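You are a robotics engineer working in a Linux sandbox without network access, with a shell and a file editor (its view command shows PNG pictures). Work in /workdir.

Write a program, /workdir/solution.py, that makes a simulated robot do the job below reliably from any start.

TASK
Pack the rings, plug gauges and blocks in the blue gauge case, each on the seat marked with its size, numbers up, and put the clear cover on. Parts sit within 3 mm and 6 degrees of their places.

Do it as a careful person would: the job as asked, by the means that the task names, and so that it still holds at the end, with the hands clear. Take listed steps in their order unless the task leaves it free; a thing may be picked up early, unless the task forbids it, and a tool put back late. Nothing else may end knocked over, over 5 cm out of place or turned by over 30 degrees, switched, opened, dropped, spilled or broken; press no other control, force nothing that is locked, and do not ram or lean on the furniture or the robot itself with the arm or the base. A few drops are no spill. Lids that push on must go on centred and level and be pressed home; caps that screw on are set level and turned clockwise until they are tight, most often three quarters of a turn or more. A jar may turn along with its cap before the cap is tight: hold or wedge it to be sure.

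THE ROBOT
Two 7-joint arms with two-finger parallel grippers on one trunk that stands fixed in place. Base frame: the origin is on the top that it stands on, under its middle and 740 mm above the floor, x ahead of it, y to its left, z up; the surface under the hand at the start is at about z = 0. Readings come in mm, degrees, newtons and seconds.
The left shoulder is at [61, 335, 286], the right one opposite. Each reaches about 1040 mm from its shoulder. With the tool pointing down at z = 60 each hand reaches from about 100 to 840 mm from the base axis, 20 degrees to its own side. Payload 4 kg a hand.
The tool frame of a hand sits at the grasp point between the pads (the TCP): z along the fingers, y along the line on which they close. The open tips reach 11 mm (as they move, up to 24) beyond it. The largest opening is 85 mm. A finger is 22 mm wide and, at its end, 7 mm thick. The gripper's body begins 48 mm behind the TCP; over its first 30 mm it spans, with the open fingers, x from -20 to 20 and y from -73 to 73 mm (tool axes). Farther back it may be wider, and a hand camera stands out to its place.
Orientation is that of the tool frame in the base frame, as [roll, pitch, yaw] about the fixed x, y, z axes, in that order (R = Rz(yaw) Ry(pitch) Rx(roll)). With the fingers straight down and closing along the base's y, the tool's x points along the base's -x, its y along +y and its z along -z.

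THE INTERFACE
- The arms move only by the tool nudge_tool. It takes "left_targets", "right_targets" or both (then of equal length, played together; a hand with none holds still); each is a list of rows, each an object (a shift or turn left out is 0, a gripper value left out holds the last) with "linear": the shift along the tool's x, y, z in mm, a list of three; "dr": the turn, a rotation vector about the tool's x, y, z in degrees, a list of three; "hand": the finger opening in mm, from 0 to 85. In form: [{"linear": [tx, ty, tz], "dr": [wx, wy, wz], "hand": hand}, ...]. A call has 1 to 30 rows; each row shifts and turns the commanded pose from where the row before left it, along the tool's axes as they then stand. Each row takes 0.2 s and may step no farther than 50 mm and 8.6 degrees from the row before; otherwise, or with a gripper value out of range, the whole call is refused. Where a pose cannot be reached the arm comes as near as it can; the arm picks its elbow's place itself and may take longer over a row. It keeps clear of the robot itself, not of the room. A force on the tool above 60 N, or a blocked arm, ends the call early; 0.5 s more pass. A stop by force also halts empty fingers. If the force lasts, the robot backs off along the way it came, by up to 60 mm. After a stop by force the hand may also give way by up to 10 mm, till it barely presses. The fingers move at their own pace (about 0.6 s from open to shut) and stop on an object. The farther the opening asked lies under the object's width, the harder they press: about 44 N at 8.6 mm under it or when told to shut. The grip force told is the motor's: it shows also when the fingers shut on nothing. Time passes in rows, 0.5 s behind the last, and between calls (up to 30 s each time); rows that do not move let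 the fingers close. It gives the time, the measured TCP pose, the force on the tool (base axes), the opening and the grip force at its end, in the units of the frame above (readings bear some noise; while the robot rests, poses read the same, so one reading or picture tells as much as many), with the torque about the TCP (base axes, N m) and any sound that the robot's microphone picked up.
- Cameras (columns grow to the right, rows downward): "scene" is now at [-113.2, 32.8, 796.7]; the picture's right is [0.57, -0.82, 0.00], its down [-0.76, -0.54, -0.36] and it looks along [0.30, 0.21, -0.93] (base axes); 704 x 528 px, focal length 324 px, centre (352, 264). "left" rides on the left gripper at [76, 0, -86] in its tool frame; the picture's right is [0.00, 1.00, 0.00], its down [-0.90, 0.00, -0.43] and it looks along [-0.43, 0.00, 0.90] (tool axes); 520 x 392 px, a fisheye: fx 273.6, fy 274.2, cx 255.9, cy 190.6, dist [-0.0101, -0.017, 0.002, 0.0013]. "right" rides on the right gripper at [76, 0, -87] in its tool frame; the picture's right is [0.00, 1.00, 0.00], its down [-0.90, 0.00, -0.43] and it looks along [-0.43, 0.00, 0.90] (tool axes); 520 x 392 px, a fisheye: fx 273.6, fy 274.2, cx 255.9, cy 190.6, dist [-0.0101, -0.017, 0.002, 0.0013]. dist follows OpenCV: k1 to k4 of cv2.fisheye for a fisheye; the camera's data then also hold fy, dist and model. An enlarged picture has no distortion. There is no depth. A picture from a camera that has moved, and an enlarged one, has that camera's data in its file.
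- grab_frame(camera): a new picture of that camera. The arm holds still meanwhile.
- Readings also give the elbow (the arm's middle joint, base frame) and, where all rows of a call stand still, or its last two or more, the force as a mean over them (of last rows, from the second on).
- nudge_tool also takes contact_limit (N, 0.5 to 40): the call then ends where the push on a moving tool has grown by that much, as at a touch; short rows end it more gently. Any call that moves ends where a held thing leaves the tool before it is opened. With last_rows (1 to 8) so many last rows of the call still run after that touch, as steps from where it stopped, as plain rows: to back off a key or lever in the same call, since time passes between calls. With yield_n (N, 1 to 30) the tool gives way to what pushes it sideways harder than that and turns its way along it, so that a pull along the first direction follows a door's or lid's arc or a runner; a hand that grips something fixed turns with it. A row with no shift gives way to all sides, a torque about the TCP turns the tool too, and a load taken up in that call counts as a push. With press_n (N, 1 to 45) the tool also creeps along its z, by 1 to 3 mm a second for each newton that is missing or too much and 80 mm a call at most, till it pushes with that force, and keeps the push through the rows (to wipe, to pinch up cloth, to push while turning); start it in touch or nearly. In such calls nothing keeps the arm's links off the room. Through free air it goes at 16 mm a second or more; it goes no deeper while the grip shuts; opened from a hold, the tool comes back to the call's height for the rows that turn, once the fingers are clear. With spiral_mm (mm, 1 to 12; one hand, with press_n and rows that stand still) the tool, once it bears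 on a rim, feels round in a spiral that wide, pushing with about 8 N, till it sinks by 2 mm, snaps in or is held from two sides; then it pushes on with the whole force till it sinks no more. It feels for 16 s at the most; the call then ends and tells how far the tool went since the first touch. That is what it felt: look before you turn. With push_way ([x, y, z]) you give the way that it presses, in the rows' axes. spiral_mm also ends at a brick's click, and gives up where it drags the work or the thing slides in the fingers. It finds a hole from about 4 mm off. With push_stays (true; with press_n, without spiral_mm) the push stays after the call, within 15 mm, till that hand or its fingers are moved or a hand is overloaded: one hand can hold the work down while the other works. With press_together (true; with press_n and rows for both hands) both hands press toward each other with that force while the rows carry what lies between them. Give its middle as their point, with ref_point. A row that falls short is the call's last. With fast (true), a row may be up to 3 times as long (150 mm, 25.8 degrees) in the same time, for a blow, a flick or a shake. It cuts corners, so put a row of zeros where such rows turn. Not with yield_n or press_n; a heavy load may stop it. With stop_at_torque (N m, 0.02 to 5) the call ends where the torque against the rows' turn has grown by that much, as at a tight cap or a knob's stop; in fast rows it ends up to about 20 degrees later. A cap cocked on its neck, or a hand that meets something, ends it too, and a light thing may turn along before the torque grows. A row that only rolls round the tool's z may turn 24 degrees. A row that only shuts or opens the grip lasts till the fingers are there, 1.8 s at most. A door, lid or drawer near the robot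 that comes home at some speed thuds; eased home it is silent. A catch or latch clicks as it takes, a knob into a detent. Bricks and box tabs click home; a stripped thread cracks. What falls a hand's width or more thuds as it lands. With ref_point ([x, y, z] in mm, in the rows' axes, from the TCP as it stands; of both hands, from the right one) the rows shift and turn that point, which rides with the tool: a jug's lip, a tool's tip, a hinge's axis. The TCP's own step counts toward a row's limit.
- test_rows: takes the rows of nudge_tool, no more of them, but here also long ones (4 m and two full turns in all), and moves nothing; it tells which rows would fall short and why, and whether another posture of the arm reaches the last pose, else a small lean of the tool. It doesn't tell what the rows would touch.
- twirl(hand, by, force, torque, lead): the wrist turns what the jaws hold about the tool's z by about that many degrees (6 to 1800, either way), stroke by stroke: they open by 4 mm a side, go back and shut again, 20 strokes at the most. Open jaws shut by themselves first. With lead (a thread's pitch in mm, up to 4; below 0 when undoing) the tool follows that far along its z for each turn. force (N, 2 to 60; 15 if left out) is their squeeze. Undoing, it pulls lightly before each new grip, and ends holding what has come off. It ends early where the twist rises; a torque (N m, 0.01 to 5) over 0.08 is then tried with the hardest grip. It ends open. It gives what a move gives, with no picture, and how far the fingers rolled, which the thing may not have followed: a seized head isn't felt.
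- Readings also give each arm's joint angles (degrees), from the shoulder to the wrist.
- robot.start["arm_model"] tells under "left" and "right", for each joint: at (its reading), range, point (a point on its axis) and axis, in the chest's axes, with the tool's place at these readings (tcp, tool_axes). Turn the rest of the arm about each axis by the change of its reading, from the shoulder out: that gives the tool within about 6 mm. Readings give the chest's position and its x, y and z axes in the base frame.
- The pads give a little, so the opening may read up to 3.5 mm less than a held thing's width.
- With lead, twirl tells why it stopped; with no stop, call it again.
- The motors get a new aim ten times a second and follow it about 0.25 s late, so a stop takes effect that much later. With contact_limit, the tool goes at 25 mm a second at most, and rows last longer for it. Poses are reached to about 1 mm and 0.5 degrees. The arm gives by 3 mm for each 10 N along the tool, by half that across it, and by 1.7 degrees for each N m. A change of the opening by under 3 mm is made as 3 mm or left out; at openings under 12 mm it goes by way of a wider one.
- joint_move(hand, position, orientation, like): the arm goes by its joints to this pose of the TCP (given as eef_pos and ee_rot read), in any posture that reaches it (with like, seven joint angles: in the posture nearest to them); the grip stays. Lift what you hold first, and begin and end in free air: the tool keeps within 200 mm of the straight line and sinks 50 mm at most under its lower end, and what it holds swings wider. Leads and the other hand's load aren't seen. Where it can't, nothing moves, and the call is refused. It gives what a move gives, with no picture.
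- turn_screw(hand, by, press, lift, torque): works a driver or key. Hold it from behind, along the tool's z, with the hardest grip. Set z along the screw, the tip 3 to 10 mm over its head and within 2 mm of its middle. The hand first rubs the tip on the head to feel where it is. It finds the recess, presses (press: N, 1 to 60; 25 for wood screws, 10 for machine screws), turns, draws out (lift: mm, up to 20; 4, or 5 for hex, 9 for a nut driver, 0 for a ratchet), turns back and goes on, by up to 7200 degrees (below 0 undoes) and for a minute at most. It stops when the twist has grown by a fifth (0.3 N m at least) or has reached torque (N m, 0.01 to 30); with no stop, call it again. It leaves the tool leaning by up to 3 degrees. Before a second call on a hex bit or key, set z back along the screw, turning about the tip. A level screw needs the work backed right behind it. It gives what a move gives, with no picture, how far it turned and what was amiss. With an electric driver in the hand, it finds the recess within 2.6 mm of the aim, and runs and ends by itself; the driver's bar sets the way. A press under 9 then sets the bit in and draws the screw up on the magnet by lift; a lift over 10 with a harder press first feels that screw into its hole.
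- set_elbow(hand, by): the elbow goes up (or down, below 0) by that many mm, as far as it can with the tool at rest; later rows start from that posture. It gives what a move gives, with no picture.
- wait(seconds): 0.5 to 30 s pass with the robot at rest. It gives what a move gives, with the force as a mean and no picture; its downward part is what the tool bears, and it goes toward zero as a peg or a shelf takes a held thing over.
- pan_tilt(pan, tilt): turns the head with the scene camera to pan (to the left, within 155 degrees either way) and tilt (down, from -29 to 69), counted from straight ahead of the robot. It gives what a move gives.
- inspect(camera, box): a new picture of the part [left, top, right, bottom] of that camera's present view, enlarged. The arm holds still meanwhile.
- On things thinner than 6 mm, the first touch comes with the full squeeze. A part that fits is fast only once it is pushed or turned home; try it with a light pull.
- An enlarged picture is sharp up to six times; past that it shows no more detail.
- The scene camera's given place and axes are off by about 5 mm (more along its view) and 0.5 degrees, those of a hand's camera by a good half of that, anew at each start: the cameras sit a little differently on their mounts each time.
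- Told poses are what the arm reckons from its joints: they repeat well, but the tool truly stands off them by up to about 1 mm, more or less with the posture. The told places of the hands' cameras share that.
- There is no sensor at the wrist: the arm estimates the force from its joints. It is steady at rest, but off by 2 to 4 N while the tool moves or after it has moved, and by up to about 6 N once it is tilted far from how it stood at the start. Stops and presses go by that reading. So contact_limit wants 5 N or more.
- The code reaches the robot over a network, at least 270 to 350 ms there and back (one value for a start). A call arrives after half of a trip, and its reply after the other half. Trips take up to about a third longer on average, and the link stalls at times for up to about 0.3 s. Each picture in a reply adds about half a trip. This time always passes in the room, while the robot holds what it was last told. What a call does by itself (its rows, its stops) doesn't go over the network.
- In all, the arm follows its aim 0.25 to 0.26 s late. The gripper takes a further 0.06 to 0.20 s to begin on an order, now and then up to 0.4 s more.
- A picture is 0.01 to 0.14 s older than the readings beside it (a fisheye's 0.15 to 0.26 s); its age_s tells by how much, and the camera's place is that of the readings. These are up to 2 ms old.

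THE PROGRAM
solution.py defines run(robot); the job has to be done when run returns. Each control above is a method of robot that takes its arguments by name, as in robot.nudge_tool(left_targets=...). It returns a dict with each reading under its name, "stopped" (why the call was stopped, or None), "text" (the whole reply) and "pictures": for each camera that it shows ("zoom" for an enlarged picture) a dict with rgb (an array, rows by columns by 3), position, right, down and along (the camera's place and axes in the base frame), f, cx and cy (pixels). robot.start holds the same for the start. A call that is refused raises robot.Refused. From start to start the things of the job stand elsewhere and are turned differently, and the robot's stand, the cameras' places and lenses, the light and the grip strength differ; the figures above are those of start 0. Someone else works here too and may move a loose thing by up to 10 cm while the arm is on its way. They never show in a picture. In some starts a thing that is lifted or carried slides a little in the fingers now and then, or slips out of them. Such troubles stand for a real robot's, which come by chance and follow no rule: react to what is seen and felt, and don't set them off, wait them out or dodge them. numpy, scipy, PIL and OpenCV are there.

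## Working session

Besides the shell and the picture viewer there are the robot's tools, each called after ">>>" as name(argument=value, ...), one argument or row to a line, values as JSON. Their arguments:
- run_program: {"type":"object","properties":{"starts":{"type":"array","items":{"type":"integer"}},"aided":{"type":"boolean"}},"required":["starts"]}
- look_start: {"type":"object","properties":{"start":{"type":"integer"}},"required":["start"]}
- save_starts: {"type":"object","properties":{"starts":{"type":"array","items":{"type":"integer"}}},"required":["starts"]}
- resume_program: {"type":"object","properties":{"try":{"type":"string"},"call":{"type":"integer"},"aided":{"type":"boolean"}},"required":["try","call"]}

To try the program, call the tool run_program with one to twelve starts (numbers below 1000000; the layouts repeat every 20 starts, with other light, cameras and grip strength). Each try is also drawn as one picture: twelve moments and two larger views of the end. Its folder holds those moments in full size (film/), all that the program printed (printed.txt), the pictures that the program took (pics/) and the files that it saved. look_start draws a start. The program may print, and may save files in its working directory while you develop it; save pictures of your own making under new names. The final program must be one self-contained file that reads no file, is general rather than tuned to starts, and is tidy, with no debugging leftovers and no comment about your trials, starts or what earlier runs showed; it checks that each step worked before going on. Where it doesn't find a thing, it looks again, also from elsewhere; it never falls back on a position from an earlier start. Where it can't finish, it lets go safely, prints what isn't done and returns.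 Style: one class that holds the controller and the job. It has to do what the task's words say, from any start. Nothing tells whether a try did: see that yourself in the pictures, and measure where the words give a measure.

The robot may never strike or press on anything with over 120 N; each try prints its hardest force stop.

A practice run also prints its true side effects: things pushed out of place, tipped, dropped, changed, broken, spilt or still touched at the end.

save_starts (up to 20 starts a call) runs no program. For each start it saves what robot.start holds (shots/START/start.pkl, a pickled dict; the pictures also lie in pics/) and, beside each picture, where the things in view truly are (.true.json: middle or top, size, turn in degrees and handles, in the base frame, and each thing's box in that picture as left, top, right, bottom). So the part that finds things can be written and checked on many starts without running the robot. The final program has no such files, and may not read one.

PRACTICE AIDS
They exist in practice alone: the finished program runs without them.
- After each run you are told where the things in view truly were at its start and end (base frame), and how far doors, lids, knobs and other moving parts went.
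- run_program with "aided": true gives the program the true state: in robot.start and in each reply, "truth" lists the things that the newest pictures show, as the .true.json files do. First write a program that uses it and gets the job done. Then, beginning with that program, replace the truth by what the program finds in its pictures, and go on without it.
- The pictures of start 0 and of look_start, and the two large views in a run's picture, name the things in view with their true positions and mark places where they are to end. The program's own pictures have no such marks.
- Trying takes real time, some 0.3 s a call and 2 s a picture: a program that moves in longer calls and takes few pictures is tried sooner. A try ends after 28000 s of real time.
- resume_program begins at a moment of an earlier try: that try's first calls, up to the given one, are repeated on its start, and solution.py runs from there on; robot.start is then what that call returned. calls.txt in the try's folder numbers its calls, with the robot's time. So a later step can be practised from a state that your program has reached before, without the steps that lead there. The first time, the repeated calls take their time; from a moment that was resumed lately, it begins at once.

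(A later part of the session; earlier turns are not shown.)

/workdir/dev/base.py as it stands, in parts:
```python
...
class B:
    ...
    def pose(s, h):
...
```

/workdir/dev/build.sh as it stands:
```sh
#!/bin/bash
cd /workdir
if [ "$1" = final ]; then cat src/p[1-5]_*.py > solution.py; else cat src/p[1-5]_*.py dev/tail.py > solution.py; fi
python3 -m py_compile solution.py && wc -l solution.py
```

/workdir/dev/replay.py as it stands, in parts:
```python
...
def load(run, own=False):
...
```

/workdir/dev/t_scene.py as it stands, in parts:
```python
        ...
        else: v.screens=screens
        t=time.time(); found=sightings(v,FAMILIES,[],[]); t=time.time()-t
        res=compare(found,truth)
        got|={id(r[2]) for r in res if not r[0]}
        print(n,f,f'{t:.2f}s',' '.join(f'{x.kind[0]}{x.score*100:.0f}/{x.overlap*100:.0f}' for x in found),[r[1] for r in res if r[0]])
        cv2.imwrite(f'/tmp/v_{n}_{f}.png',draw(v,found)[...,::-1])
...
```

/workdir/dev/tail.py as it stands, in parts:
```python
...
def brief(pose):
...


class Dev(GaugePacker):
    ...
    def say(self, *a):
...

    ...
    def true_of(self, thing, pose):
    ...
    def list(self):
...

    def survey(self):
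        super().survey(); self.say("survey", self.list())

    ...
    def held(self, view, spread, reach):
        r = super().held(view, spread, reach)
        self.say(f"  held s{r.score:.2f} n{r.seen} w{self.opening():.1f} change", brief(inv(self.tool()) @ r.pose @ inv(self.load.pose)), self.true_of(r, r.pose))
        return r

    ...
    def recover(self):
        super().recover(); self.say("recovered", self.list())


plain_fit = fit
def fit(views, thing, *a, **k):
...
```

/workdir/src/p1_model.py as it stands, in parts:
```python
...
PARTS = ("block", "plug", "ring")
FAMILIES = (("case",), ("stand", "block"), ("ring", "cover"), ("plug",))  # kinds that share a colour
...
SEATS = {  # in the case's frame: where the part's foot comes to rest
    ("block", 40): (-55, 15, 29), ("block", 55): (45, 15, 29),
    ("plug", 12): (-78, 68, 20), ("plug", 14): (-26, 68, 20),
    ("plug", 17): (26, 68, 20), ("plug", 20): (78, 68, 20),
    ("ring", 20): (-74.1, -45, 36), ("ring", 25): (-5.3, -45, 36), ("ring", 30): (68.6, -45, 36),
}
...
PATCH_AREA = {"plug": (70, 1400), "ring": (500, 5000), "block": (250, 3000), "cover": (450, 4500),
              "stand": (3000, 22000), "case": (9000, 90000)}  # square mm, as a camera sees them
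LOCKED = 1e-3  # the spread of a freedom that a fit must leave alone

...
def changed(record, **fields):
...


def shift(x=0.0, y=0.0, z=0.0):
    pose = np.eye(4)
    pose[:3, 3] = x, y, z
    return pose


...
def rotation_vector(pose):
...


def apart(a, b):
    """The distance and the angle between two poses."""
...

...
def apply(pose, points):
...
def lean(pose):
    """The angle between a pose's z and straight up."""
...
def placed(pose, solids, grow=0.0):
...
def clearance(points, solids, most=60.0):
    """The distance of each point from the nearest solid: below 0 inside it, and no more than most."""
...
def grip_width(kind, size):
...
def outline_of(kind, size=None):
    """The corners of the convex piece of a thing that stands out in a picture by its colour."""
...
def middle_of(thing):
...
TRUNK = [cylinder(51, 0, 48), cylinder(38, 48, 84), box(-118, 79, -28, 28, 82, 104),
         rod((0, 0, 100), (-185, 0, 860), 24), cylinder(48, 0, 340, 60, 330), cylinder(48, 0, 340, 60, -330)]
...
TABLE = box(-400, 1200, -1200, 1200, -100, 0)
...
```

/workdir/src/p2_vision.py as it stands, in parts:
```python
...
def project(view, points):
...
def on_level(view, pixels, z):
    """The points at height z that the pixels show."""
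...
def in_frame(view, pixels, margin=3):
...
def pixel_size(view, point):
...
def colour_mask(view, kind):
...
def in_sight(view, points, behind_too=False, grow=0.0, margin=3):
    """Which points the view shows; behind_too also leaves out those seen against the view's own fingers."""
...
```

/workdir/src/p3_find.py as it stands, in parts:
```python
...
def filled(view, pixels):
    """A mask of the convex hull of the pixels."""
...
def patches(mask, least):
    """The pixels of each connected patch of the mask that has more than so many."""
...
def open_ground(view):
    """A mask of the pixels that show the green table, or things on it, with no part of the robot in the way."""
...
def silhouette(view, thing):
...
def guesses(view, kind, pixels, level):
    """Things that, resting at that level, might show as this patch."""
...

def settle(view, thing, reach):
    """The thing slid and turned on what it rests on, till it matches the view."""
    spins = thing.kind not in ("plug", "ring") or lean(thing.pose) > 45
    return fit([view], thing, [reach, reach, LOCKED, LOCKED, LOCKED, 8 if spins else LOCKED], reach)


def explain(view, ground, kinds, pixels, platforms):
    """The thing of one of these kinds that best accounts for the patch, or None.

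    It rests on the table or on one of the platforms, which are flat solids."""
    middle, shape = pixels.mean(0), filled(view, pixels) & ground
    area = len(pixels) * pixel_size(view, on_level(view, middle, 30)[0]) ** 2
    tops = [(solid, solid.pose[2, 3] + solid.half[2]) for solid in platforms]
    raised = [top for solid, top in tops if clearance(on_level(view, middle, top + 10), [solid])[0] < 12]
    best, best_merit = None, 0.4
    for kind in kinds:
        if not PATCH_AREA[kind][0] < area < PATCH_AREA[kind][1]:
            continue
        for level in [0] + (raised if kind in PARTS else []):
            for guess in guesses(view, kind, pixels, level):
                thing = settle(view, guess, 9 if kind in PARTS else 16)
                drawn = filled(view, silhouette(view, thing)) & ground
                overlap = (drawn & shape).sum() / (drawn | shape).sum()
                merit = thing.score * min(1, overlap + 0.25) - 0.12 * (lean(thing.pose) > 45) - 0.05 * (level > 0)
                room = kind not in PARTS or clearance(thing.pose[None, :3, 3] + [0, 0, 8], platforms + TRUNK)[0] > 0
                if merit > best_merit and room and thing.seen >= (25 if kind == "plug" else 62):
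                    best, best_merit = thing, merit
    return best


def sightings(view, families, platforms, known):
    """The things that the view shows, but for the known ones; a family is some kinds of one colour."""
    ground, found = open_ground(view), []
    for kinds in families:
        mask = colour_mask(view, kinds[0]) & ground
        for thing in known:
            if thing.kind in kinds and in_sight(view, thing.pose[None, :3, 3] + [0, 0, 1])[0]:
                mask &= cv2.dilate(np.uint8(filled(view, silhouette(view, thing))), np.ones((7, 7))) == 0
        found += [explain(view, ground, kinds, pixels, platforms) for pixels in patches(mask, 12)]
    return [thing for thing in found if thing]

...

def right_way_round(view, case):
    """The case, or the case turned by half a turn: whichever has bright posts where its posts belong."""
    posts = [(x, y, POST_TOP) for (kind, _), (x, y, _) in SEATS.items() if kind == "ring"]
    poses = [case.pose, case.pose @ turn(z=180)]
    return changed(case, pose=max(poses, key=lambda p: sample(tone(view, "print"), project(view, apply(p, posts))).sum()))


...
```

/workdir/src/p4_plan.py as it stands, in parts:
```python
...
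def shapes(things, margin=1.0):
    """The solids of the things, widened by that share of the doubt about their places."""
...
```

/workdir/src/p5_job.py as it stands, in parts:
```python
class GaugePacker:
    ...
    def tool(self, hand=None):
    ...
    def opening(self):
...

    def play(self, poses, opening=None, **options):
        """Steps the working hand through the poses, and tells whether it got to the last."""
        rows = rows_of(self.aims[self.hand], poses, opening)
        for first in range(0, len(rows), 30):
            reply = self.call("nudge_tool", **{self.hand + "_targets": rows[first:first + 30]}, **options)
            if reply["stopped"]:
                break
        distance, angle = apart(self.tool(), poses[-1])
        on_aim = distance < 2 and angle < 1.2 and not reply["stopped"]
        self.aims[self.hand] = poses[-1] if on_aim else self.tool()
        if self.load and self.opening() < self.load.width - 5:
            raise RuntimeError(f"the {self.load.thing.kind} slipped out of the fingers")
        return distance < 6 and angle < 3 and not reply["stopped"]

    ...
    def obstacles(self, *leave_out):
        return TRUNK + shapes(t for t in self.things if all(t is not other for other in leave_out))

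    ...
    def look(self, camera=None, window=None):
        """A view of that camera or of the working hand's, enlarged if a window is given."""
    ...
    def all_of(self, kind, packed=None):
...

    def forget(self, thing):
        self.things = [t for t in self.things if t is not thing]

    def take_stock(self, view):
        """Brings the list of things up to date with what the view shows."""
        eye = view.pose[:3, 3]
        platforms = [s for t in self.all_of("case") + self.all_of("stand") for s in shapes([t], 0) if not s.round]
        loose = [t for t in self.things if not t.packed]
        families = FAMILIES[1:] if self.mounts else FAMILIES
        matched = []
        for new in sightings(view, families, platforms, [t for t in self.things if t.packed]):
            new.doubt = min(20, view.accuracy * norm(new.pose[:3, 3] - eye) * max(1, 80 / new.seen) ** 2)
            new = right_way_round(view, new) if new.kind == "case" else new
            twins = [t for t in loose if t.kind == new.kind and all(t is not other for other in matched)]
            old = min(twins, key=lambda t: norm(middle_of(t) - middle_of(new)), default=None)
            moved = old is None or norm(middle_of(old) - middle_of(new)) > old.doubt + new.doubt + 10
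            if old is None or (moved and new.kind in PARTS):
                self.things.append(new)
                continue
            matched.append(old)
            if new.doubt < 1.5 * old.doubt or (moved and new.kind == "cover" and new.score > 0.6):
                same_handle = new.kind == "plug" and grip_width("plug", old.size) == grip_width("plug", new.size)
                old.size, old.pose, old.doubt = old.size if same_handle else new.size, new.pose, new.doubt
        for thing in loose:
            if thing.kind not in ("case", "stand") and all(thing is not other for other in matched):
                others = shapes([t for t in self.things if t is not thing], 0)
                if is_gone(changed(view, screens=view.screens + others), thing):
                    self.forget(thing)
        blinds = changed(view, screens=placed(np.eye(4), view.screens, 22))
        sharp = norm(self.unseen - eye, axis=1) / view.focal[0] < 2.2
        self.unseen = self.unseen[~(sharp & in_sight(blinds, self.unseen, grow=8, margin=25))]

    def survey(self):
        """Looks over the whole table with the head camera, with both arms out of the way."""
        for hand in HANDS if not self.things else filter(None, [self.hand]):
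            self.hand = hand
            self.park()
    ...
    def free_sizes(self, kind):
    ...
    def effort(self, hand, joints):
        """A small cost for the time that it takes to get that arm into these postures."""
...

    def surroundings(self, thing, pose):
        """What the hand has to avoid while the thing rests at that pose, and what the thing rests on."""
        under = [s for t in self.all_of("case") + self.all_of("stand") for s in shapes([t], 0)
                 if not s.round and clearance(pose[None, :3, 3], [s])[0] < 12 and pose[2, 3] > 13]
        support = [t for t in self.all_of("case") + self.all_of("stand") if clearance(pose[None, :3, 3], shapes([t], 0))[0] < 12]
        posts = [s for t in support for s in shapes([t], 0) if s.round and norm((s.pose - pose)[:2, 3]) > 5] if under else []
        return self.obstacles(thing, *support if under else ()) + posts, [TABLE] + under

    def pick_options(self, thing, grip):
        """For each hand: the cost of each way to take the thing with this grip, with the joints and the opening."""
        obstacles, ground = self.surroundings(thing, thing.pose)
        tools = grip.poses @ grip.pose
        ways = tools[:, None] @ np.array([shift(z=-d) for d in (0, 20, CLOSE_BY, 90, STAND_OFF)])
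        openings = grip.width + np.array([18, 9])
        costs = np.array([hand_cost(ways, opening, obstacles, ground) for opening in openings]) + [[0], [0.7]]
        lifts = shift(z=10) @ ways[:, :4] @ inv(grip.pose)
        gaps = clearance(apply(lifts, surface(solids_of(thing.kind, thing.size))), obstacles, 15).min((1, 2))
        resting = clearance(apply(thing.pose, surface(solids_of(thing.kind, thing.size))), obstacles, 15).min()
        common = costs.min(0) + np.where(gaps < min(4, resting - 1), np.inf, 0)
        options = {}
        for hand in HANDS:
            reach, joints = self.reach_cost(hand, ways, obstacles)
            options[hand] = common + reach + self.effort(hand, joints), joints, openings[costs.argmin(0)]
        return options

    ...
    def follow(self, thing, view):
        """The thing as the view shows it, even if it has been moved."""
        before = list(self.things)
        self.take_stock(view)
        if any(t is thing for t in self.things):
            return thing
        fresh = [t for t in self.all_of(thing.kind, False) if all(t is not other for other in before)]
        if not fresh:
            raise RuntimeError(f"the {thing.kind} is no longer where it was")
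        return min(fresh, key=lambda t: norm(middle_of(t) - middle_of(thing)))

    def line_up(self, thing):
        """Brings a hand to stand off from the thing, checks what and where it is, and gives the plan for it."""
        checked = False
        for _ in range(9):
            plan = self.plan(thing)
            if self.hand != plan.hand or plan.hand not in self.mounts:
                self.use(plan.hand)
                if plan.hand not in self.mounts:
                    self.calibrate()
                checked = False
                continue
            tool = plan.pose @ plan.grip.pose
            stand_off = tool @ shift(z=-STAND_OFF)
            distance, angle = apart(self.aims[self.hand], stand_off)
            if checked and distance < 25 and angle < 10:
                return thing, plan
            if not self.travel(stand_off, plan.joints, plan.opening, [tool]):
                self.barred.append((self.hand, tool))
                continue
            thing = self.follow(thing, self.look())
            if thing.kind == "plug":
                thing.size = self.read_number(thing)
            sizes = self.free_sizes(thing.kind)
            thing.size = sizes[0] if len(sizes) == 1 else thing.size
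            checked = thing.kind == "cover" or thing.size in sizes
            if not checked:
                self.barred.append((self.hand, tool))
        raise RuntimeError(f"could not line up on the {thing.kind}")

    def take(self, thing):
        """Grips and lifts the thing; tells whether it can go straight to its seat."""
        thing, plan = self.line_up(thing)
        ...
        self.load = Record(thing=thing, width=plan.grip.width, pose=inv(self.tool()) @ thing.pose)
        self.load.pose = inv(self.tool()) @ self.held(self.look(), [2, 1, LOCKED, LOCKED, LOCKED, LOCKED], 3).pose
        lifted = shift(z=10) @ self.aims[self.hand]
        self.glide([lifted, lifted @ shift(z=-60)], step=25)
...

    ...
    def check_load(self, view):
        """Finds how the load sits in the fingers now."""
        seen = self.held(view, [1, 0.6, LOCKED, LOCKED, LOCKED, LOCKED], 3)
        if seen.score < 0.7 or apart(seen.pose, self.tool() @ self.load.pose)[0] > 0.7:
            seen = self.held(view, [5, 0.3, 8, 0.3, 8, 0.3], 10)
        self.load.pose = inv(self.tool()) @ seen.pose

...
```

View /workdir/pics/a.png

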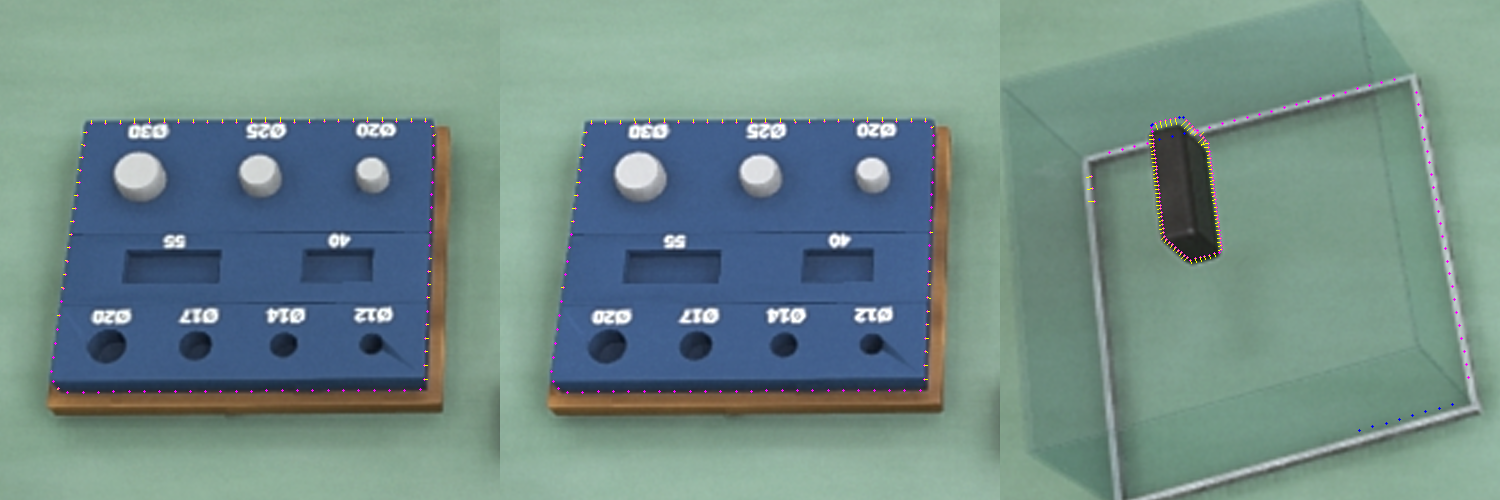

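```bash
cd /workdir; python3 - <<'E'
s=open('src/p3_find.py').read()
a=s.index('def settle'); b=s.index('def right_way_round')
s=s[:a]+'''def settle(view, thing, reach):
    """The thing slid and turned on what it rests on, till it matches the view."""
    spins = thing.kind not in ("plug", "ring") or lean(thing.pose) > 45
    depth = LOCKED if thing.kind in PARTS else view.accuracy * norm(view.pose[:3, 3] - thing.pose[:3, 3])
    seen = fit([view], thing, [reach, reach, depth, LOCKED, LOCKED, 8 if spins else LOCKED], reach)
    seen.pose[2, 3] = thing.pose[2, 3]
    return seen


def explain(view, ground, kinds, pixels, platforms, seated):
    """The thing of one of these kinds that best accounts for the patch, or None.

    It rests on the table or on one of the platforms (flat solids), or it is one of the seated ones."""
    middle, shape = pixels.mean(0), filled(view, pixels) & ground
    size = pixel_size(view, on_level(view, middle, 30)[0])
    tops = [(solid, solid.pose[2, 3] + solid.half[2]) for solid in platforms]
    raised = [top for solid, top in tops if clearance(on_level(view, middle, top + 10), [solid])[0] < 12]
    best, best_merit = None, 0.35
    for kind in kinds:
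        if not PATCH_AREA[kind][0] < len(pixels) * size ** 2 < PATCH_AREA[kind][1]:
            continue
        levels = [0] + (raised if kind in PARTS else [])
        candidates = [guess for level in levels for guess in guesses(view, kind, pixels, level)]
        candidates += [t for t in seated if t.kind == kind and norm(silhouette(view, t).mean(0) - middle) * size < 15]
        for guess in candidates:
            thing = settle(view, guess, 9 if kind in PARTS else 16)
            drawn = filled(view, silhouette(view, thing)) & ground
            merit = thing.score * min(1, (drawn & shape).sum() / (drawn | shape).sum() + 0.25)
            if guess.packed:
                possible, merit = apart(thing.pose, guess.pose)[0] < 1.5 + 3 * size, merit + 0.15
            else:
                possible = kind not in PARTS or clearance(thing.pose[None, :3, 3] + [0, 0, 8], platforms + TRUNK)[0] > 0
                merit -= 0.12 * (lean(thing.pose) > 45) + 0.05 * (thing.pose[2, 3] > 13)
            if possible and merit > best_merit and thing.score > LEAST_SCORE[kind] and thing.seen >= LEAST_MARKS[kind]:
                best, best_merit = thing, merit
    return best


def without(mask, view, things):
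    """The mask less the things' outlines."""
    for thing in things:
        if in_frame(view, project(view, middle_of(thing)[None]), -60)[0]:
            mask = mask & (cv2.dilate(np.uint8(filled(view, silhouette(view, thing))), np.ones((7, 7))) == 0)
    return mask


def sightings(view, families, platforms, known, seated):
    """The things that the view shows, but for the known ones; a family is some kinds of one colour."""
    ground, found = open_ground(view), []
    for kinds in families:
        mask = without(colour_mask(view, kinds[0]) & ground, view, [t for t in known if t.kind in kinds])
        found += [explain(view, ground, kinds, pixels, platforms, seated) for pixels in patches(mask, 12)]
    return [thing for thing in found if thing]


def is_gone(view, thing, others):
    """Whether the view shows the thing's place, and nothing of its colour there but the others."""
    corners = apply(thing.pose, outline_of(thing.kind, thing.size))
    size = pixel_size(view, corners.mean(0))
    if size > 2 or in_sight(view, corners, grow=3).mean() < 0.9:
        return False
    shape = filled(view, project(view, corners))
    around = cv2.distanceTransform(np.uint8(~shape), cv2.DIST_L2, 3) <= thing.doubt / size
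    return without(colour_mask(view, thing.kind) & around, view, others).sum() < 0.15 * shape.sum()


'''+s[b:]
open('src/p3_find.py','w').write(s)
s=open('src/p1_model.py').read()
s=s.replace('''LOCKED = 1e-3''','''LEAST_SCORE = {"plug": 0.55, "ring": 0.65, "block": 0.78, "cover": 0.4, "stand": 0.82, "case": 0.6}
LEAST_MARKS = {"plug": 25, "ring": 62, "block": 62, "cover": 70, "stand": 55, "case": 62}
LOCKED = 1e-3''',1)
open('src/p1_model.py','w').write(s)

s=open('src/p5_job.py').read()
a=s.index('    def take_stock'); b=s.index('    def survey')
s=s[:a]+'''    def take_stock(self, view):
        """Brings the list of things up to date with what the view shows."""
        packed, loose = [t for t in self.things if t.packed], [t for t in self.things if not t.packed]
        seated = [Record(kind=kind, size=size, pose=case.pose @ shift(*SEATS[kind, size]), packed=True, setbacks=0)
                  for case in self.all_of("case") for kind in PARTS for size in self.free_sizes(kind)]
        shown = []
        for new in sightings(view, FAMILIES[1:] if self.mounts else FAMILIES, self.platforms(), packed, seated):
            new.doubt = min(20, view.accuracy * norm(new.pose[:3, 3] - view.pose[:3, 3]) * max(1, 64 / new.seen) ** 2)
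            new = right_way_round(view, new) if new.kind == "case" else new
            shown.append(self.merge(new, [t for t in loose if t.kind == new.kind and not among(t, shown)]))
        for thing in loose:
            if thing.kind not in ("case", "stand") and not among(thing, shown):
                blinds = shapes([t for t in packed + self.all_of("case") + self.all_of("stand") if t.kind != "cover"], 0)
                if is_gone(changed(view, screens=view.screens + blinds), thing, shown):
                    self.forget(thing)
        blinds = changed(view, screens=placed(np.eye(4), view.screens, 22))
        sharp = norm(self.unseen - view.pose[:3, 3], axis=1) / view.focal[0] < 2.2
        self.unseen = self.unseen[~(sharp & in_sight(blinds, self.unseen, grow=8, margin=25))]

    def merge(self, new, twins):
        """Enters a sighting, as one of the twins if it is near enough; gives the entry."""
        old = min(twins, key=lambda t: norm(middle_of(t) - middle_of(new)), default=None)
        moved = old is None or norm(middle_of(old) - middle_of(new)) > old.doubt + new.doubt + 10
        if old is None or (moved and new.kind in PARTS):
            self.things.append(new)
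            return new
        if new.doubt < 1.5 * old.doubt or new.packed or (moved and new.kind == "cover" and new.score > 0.6):
            if new.kind != "plug" or new.packed or grip_width("plug", old.size) != grip_width("plug", new.size):
                old.size = new.size
            old.pose, old.doubt, old.packed = new.pose, new.doubt, new.packed
        return old

'''+s[b:]
s=s.replace('''    def forget(self, thing):''','''    def platforms(self):
        return [s for s in shapes(self.all_of("case") + self.all_of("stand"), 0) if not s.round]

    def forget(self, thing):''')
s=s.replace("shapes(t for t in self.things if all(t is not other for other in leave_out))","shapes(t for t in self.things if not among(t, leave_out))")
s=s.replace("if any(t is thing for t in self.things):","if among(thing, self.things):").replace("if all(t is not other for other in before)]","if not among(t, before)]")
a=s.index('    def surroundings'); b=s.index('    def pick_options')
s=s[:a]+'''    def surroundings(self, thing, pose):
        """What the hand has to avoid while the thing rests at that pose, and what the thing rests on."""
        under = [t for t in self.all_of("case") + self.all_of("stand")
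                 if pose[2, 3] > 13 and clearance(pose[None, :3, 3], shapes([t], 0))[0] < 12]
        posts = [s for s in shapes(under, 0) if s.round and norm((s.pose - pose)[:2, 3]) > 5 and thing.kind != "cover"]
        return self.obstacles(thing, *under) + posts, [TABLE] + [s for s in shapes(under, 0) if not s.round]

'''+s[b:]
s=s.replace('''            options[hand] = common + reach + self.effort(hand, joints), joints, openings[costs.argmin(0)]''','''            there = np.array([self.is_near(hand, pose) for pose in ways[:, -1]])
            options[hand] = common + reach + np.where(there, 0, 0.8 + self.effort(hand, joints)), joints, openings[costs.argmin(0)]''')
s=s.replace('''    def play(self''','''    def is_near(self, hand, pose):
        distance, angle = apart(self.aims[hand], pose)
        return distance < 30 and angle < 10

    def play(self''',1)
s=s.replace('''            distance, angle = apart(self.aims[self.hand], stand_off)
            if checked and distance < 25 and angle < 10:''','''            if checked and self.is_near(self.hand, stand_off):''')
s=s.replace('''        self.load.pose = inv(self.tool()) @ self.held(self.look(), [2, 1, LOCKED, LOCKED, LOCKED, LOCKED], 3).pose
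''','''        self.load.pose[1, 3] = 0
        self.held(self.look(), [2, 1.5, LOCKED, LOCKED, LOCKED, LOCKED], 3)
''')
s=s.replace('''        seen = self.held(view, [1, 0.6, LOCKED, LOCKED, LOCKED, LOCKED], 3)
        if seen.score < 0.7 or apart(seen.pose, self.tool() @ self.load.pose)[0] > 0.7:
            seen = self.held(view, [5, 0.3, 8, 0.3, 8, 0.3], 10)
        self.load.pose = inv(self.tool()) @ seen.pose''','''        swing = 1.5 if self.load.thing.kind == "cover" else LOCKED
        seen = self.held(view, [2, 1.5, LOCKED, swing, swing, swing], 3)
        if seen.score < 0.6 or abs((inv(self.tool()) @ seen.pose - self.load.pose)[0, 3]) > 1.5:
            seen = self.held(view, [2, 1, 8, swing, 3, swing], 10)
        self.load.pose = inv(self.tool()) @ seen.pose''')
open('src/p5_job.py','w').write(s)
s=open('src/p1_model.py').read()
s=s.replace('''def shift(x=0.0''','''def among(record, records):
    return any(record is other for other in records)


def shift(x=0.0''',1)
open('src/p1_model.py','w').write(s)
s=open('dev/tail.py').read()
s=s.replace('''        super().recover(); self.say("recovered", self.list())''','''        super().recover(); self.say("recovered", self.list())
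        self.count = getattr(self, "count", 0) + 1
        if self.count >= 5: raise ValueError("too many setbacks")''')
s=s.replace('''        self.say(f"  held s{r.score:.2f} n{r.seen} w{self.opening():.1f} change", brief(inv(self.tool()) @ r.pose @ inv(self.load.pose)), self.true_of(r, r.pose))''','''        now = inv(self.tool()) @ r.pose
        self.say(f"  held s{r.score:.2f} n{r.seen} w{self.opening():.1f} d", np.round((now - self.load.pose)[:3, 3], 1), np.round(rotation_vector(now @ inv(self.load.pose)), 1), self.true_of(r, r.pose))''')
open('dev/tail.py','w').write(s)
s=open('dev/t_scene.py').read()
s=s.replace('FAMILIES,[],[]','FAMILIES,[],[],[]').replace("/{x.overlap*100:.0f}","").replace("        t=time.time(); found","        v.accuracy=0.016 if len(f)>1 else 0.035; t=time.time(); found")
open('dev/t_scene.py','w').write(s)
E
cd dev; python3 t_sight.py 011 40 | grep -v Trying | grep -v "^Not"; python3 t_scene.py | cut -c1-200; ./build.sh
```

```text
plug 48 [0.58 0.86 0.89 0.93]
ring 68 [0.85 0.87 0.9  0.95]
block 11 [0.94 0.94 0.98 0.99]
cover 1 [0.75 0.75 0.75 0.75]
stand 21 [0.99 1.   1.   1.  ]
case 2 [0.97 0.98 0.98 0.98]
1 scl 0.65s c99 b98 b99 s100 r99 c85 r99 r99 p99 p99 p99 p99 ['stand s1.00 o0.00 n81 d[999 999] z0 a0.0 BAD at [ 132. -109.    0.] lean 0']
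1 scr 0.64s c62 b99 b99 s100 r99 r99 r99 p99 p99 p98 p96 p97 ['case s0.62 o0.00 n65 d[-18.2 -13.7] z0 a-89.6 BAD at [217. 136.   0.] lean 0', 'stand s1.00 o0.00 n90 d[999 999] z0 a0.0 BAD at [ 132. -1
1 l 0.13s c85 []
1 r 0.12s b96 []
   missing []
3 scl 0.56s c98 b98 b96 s100 r100 r98 r94 p99 p99 p96 p99 []
3 scr 0.53s b98 b96 s100 r100 r98 r93 p100 p100 p74 p96 []
3 l 0.27s c81 []
3 r 0.19s b96 []
   missing []
4 scl 0.64s s100 b99 b99 r98 r97 r100 p98 p98 p100 []
4 scr 0.66s c100 s100 b99 r97 r97 c85 r99 p99 p96 p94 []
4 l 0.20s b97 []
4 r 0.26s c82 []
   missing [('plug', array([80., 21.]))]
8 scl 1.05s c98 b99 b89 s100 r97 r97 r96 p96 p72 p64 p97 ['block40 s0.89 o0.00 n65 d[6.3 2.3] z0 a-0.7 BAD at [ 202. -170.    0.] lean 0']
8 scr 0.41s b99 b100 s100 r97 r97 p97 p95 p95 []
8 l 0.24s r90 p95 p91 []
8 r 0.16s  []
   missing [('plug', array([521.,  30.])), ('cover', array([148., 548.]))]
12 scl 0.61s c99 b96 b100 s100 c90 r96 r97 r98 p98 p98 p71 p98 p99 ['plug s0.71 o0.00 n65 d[-20.9   5.9] z0 a0.0 BAD at [246.  96.   0.] lean 0']
12 scr 0.64s b94 b100 s100 r95 r98 p98 p98 p99 []
12 l 0.14s c83 []
12 r 0.14s  []
   missing []
14 scl 0.58s s100 b97 b98 r95 r99 p98 p99 p98 p97 []
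14 scr 0.65s c100 s100 b98 b99 r94 r95 r99 p99 p99 p98 p98 []
14 l 0.15s  []
14 r 0.12s  []
   missing [('cover', array([ 186., -545.]))]
1582 solution.py
```

```bash
cd /workdir; ls; wc -l src/* dev/tail.py solution.py; cat dev/build.sh; ls runs
```

```text
__pycache__
dev
pics
runs
shots
solution.py
src
start0
   351 src/p1_model.py
   246 src/p2_vision.py
   145 src/p3_find.py
    65 src/p4_plan.py
   648 src/p5_job.py
   127 dev/tail.py
  1582 solution.py
  3164 total
#!/bin/bash
cd /workdir
if [ "$1" = final ]; then cat src/p[1-5]_*.py > solution.py; else cat src/p[1-5]_*.py dev/tail.py > solution.py; fi
python3 -m py_compile solution.py && wc -l solution.py
002_start1
003_start0
004_start0
005_start0
006_start0
007_start0
008_start0
009_start1
009_start12
009_start14
009_start3
009_start4
009_start8
010_start2
011_start2
```

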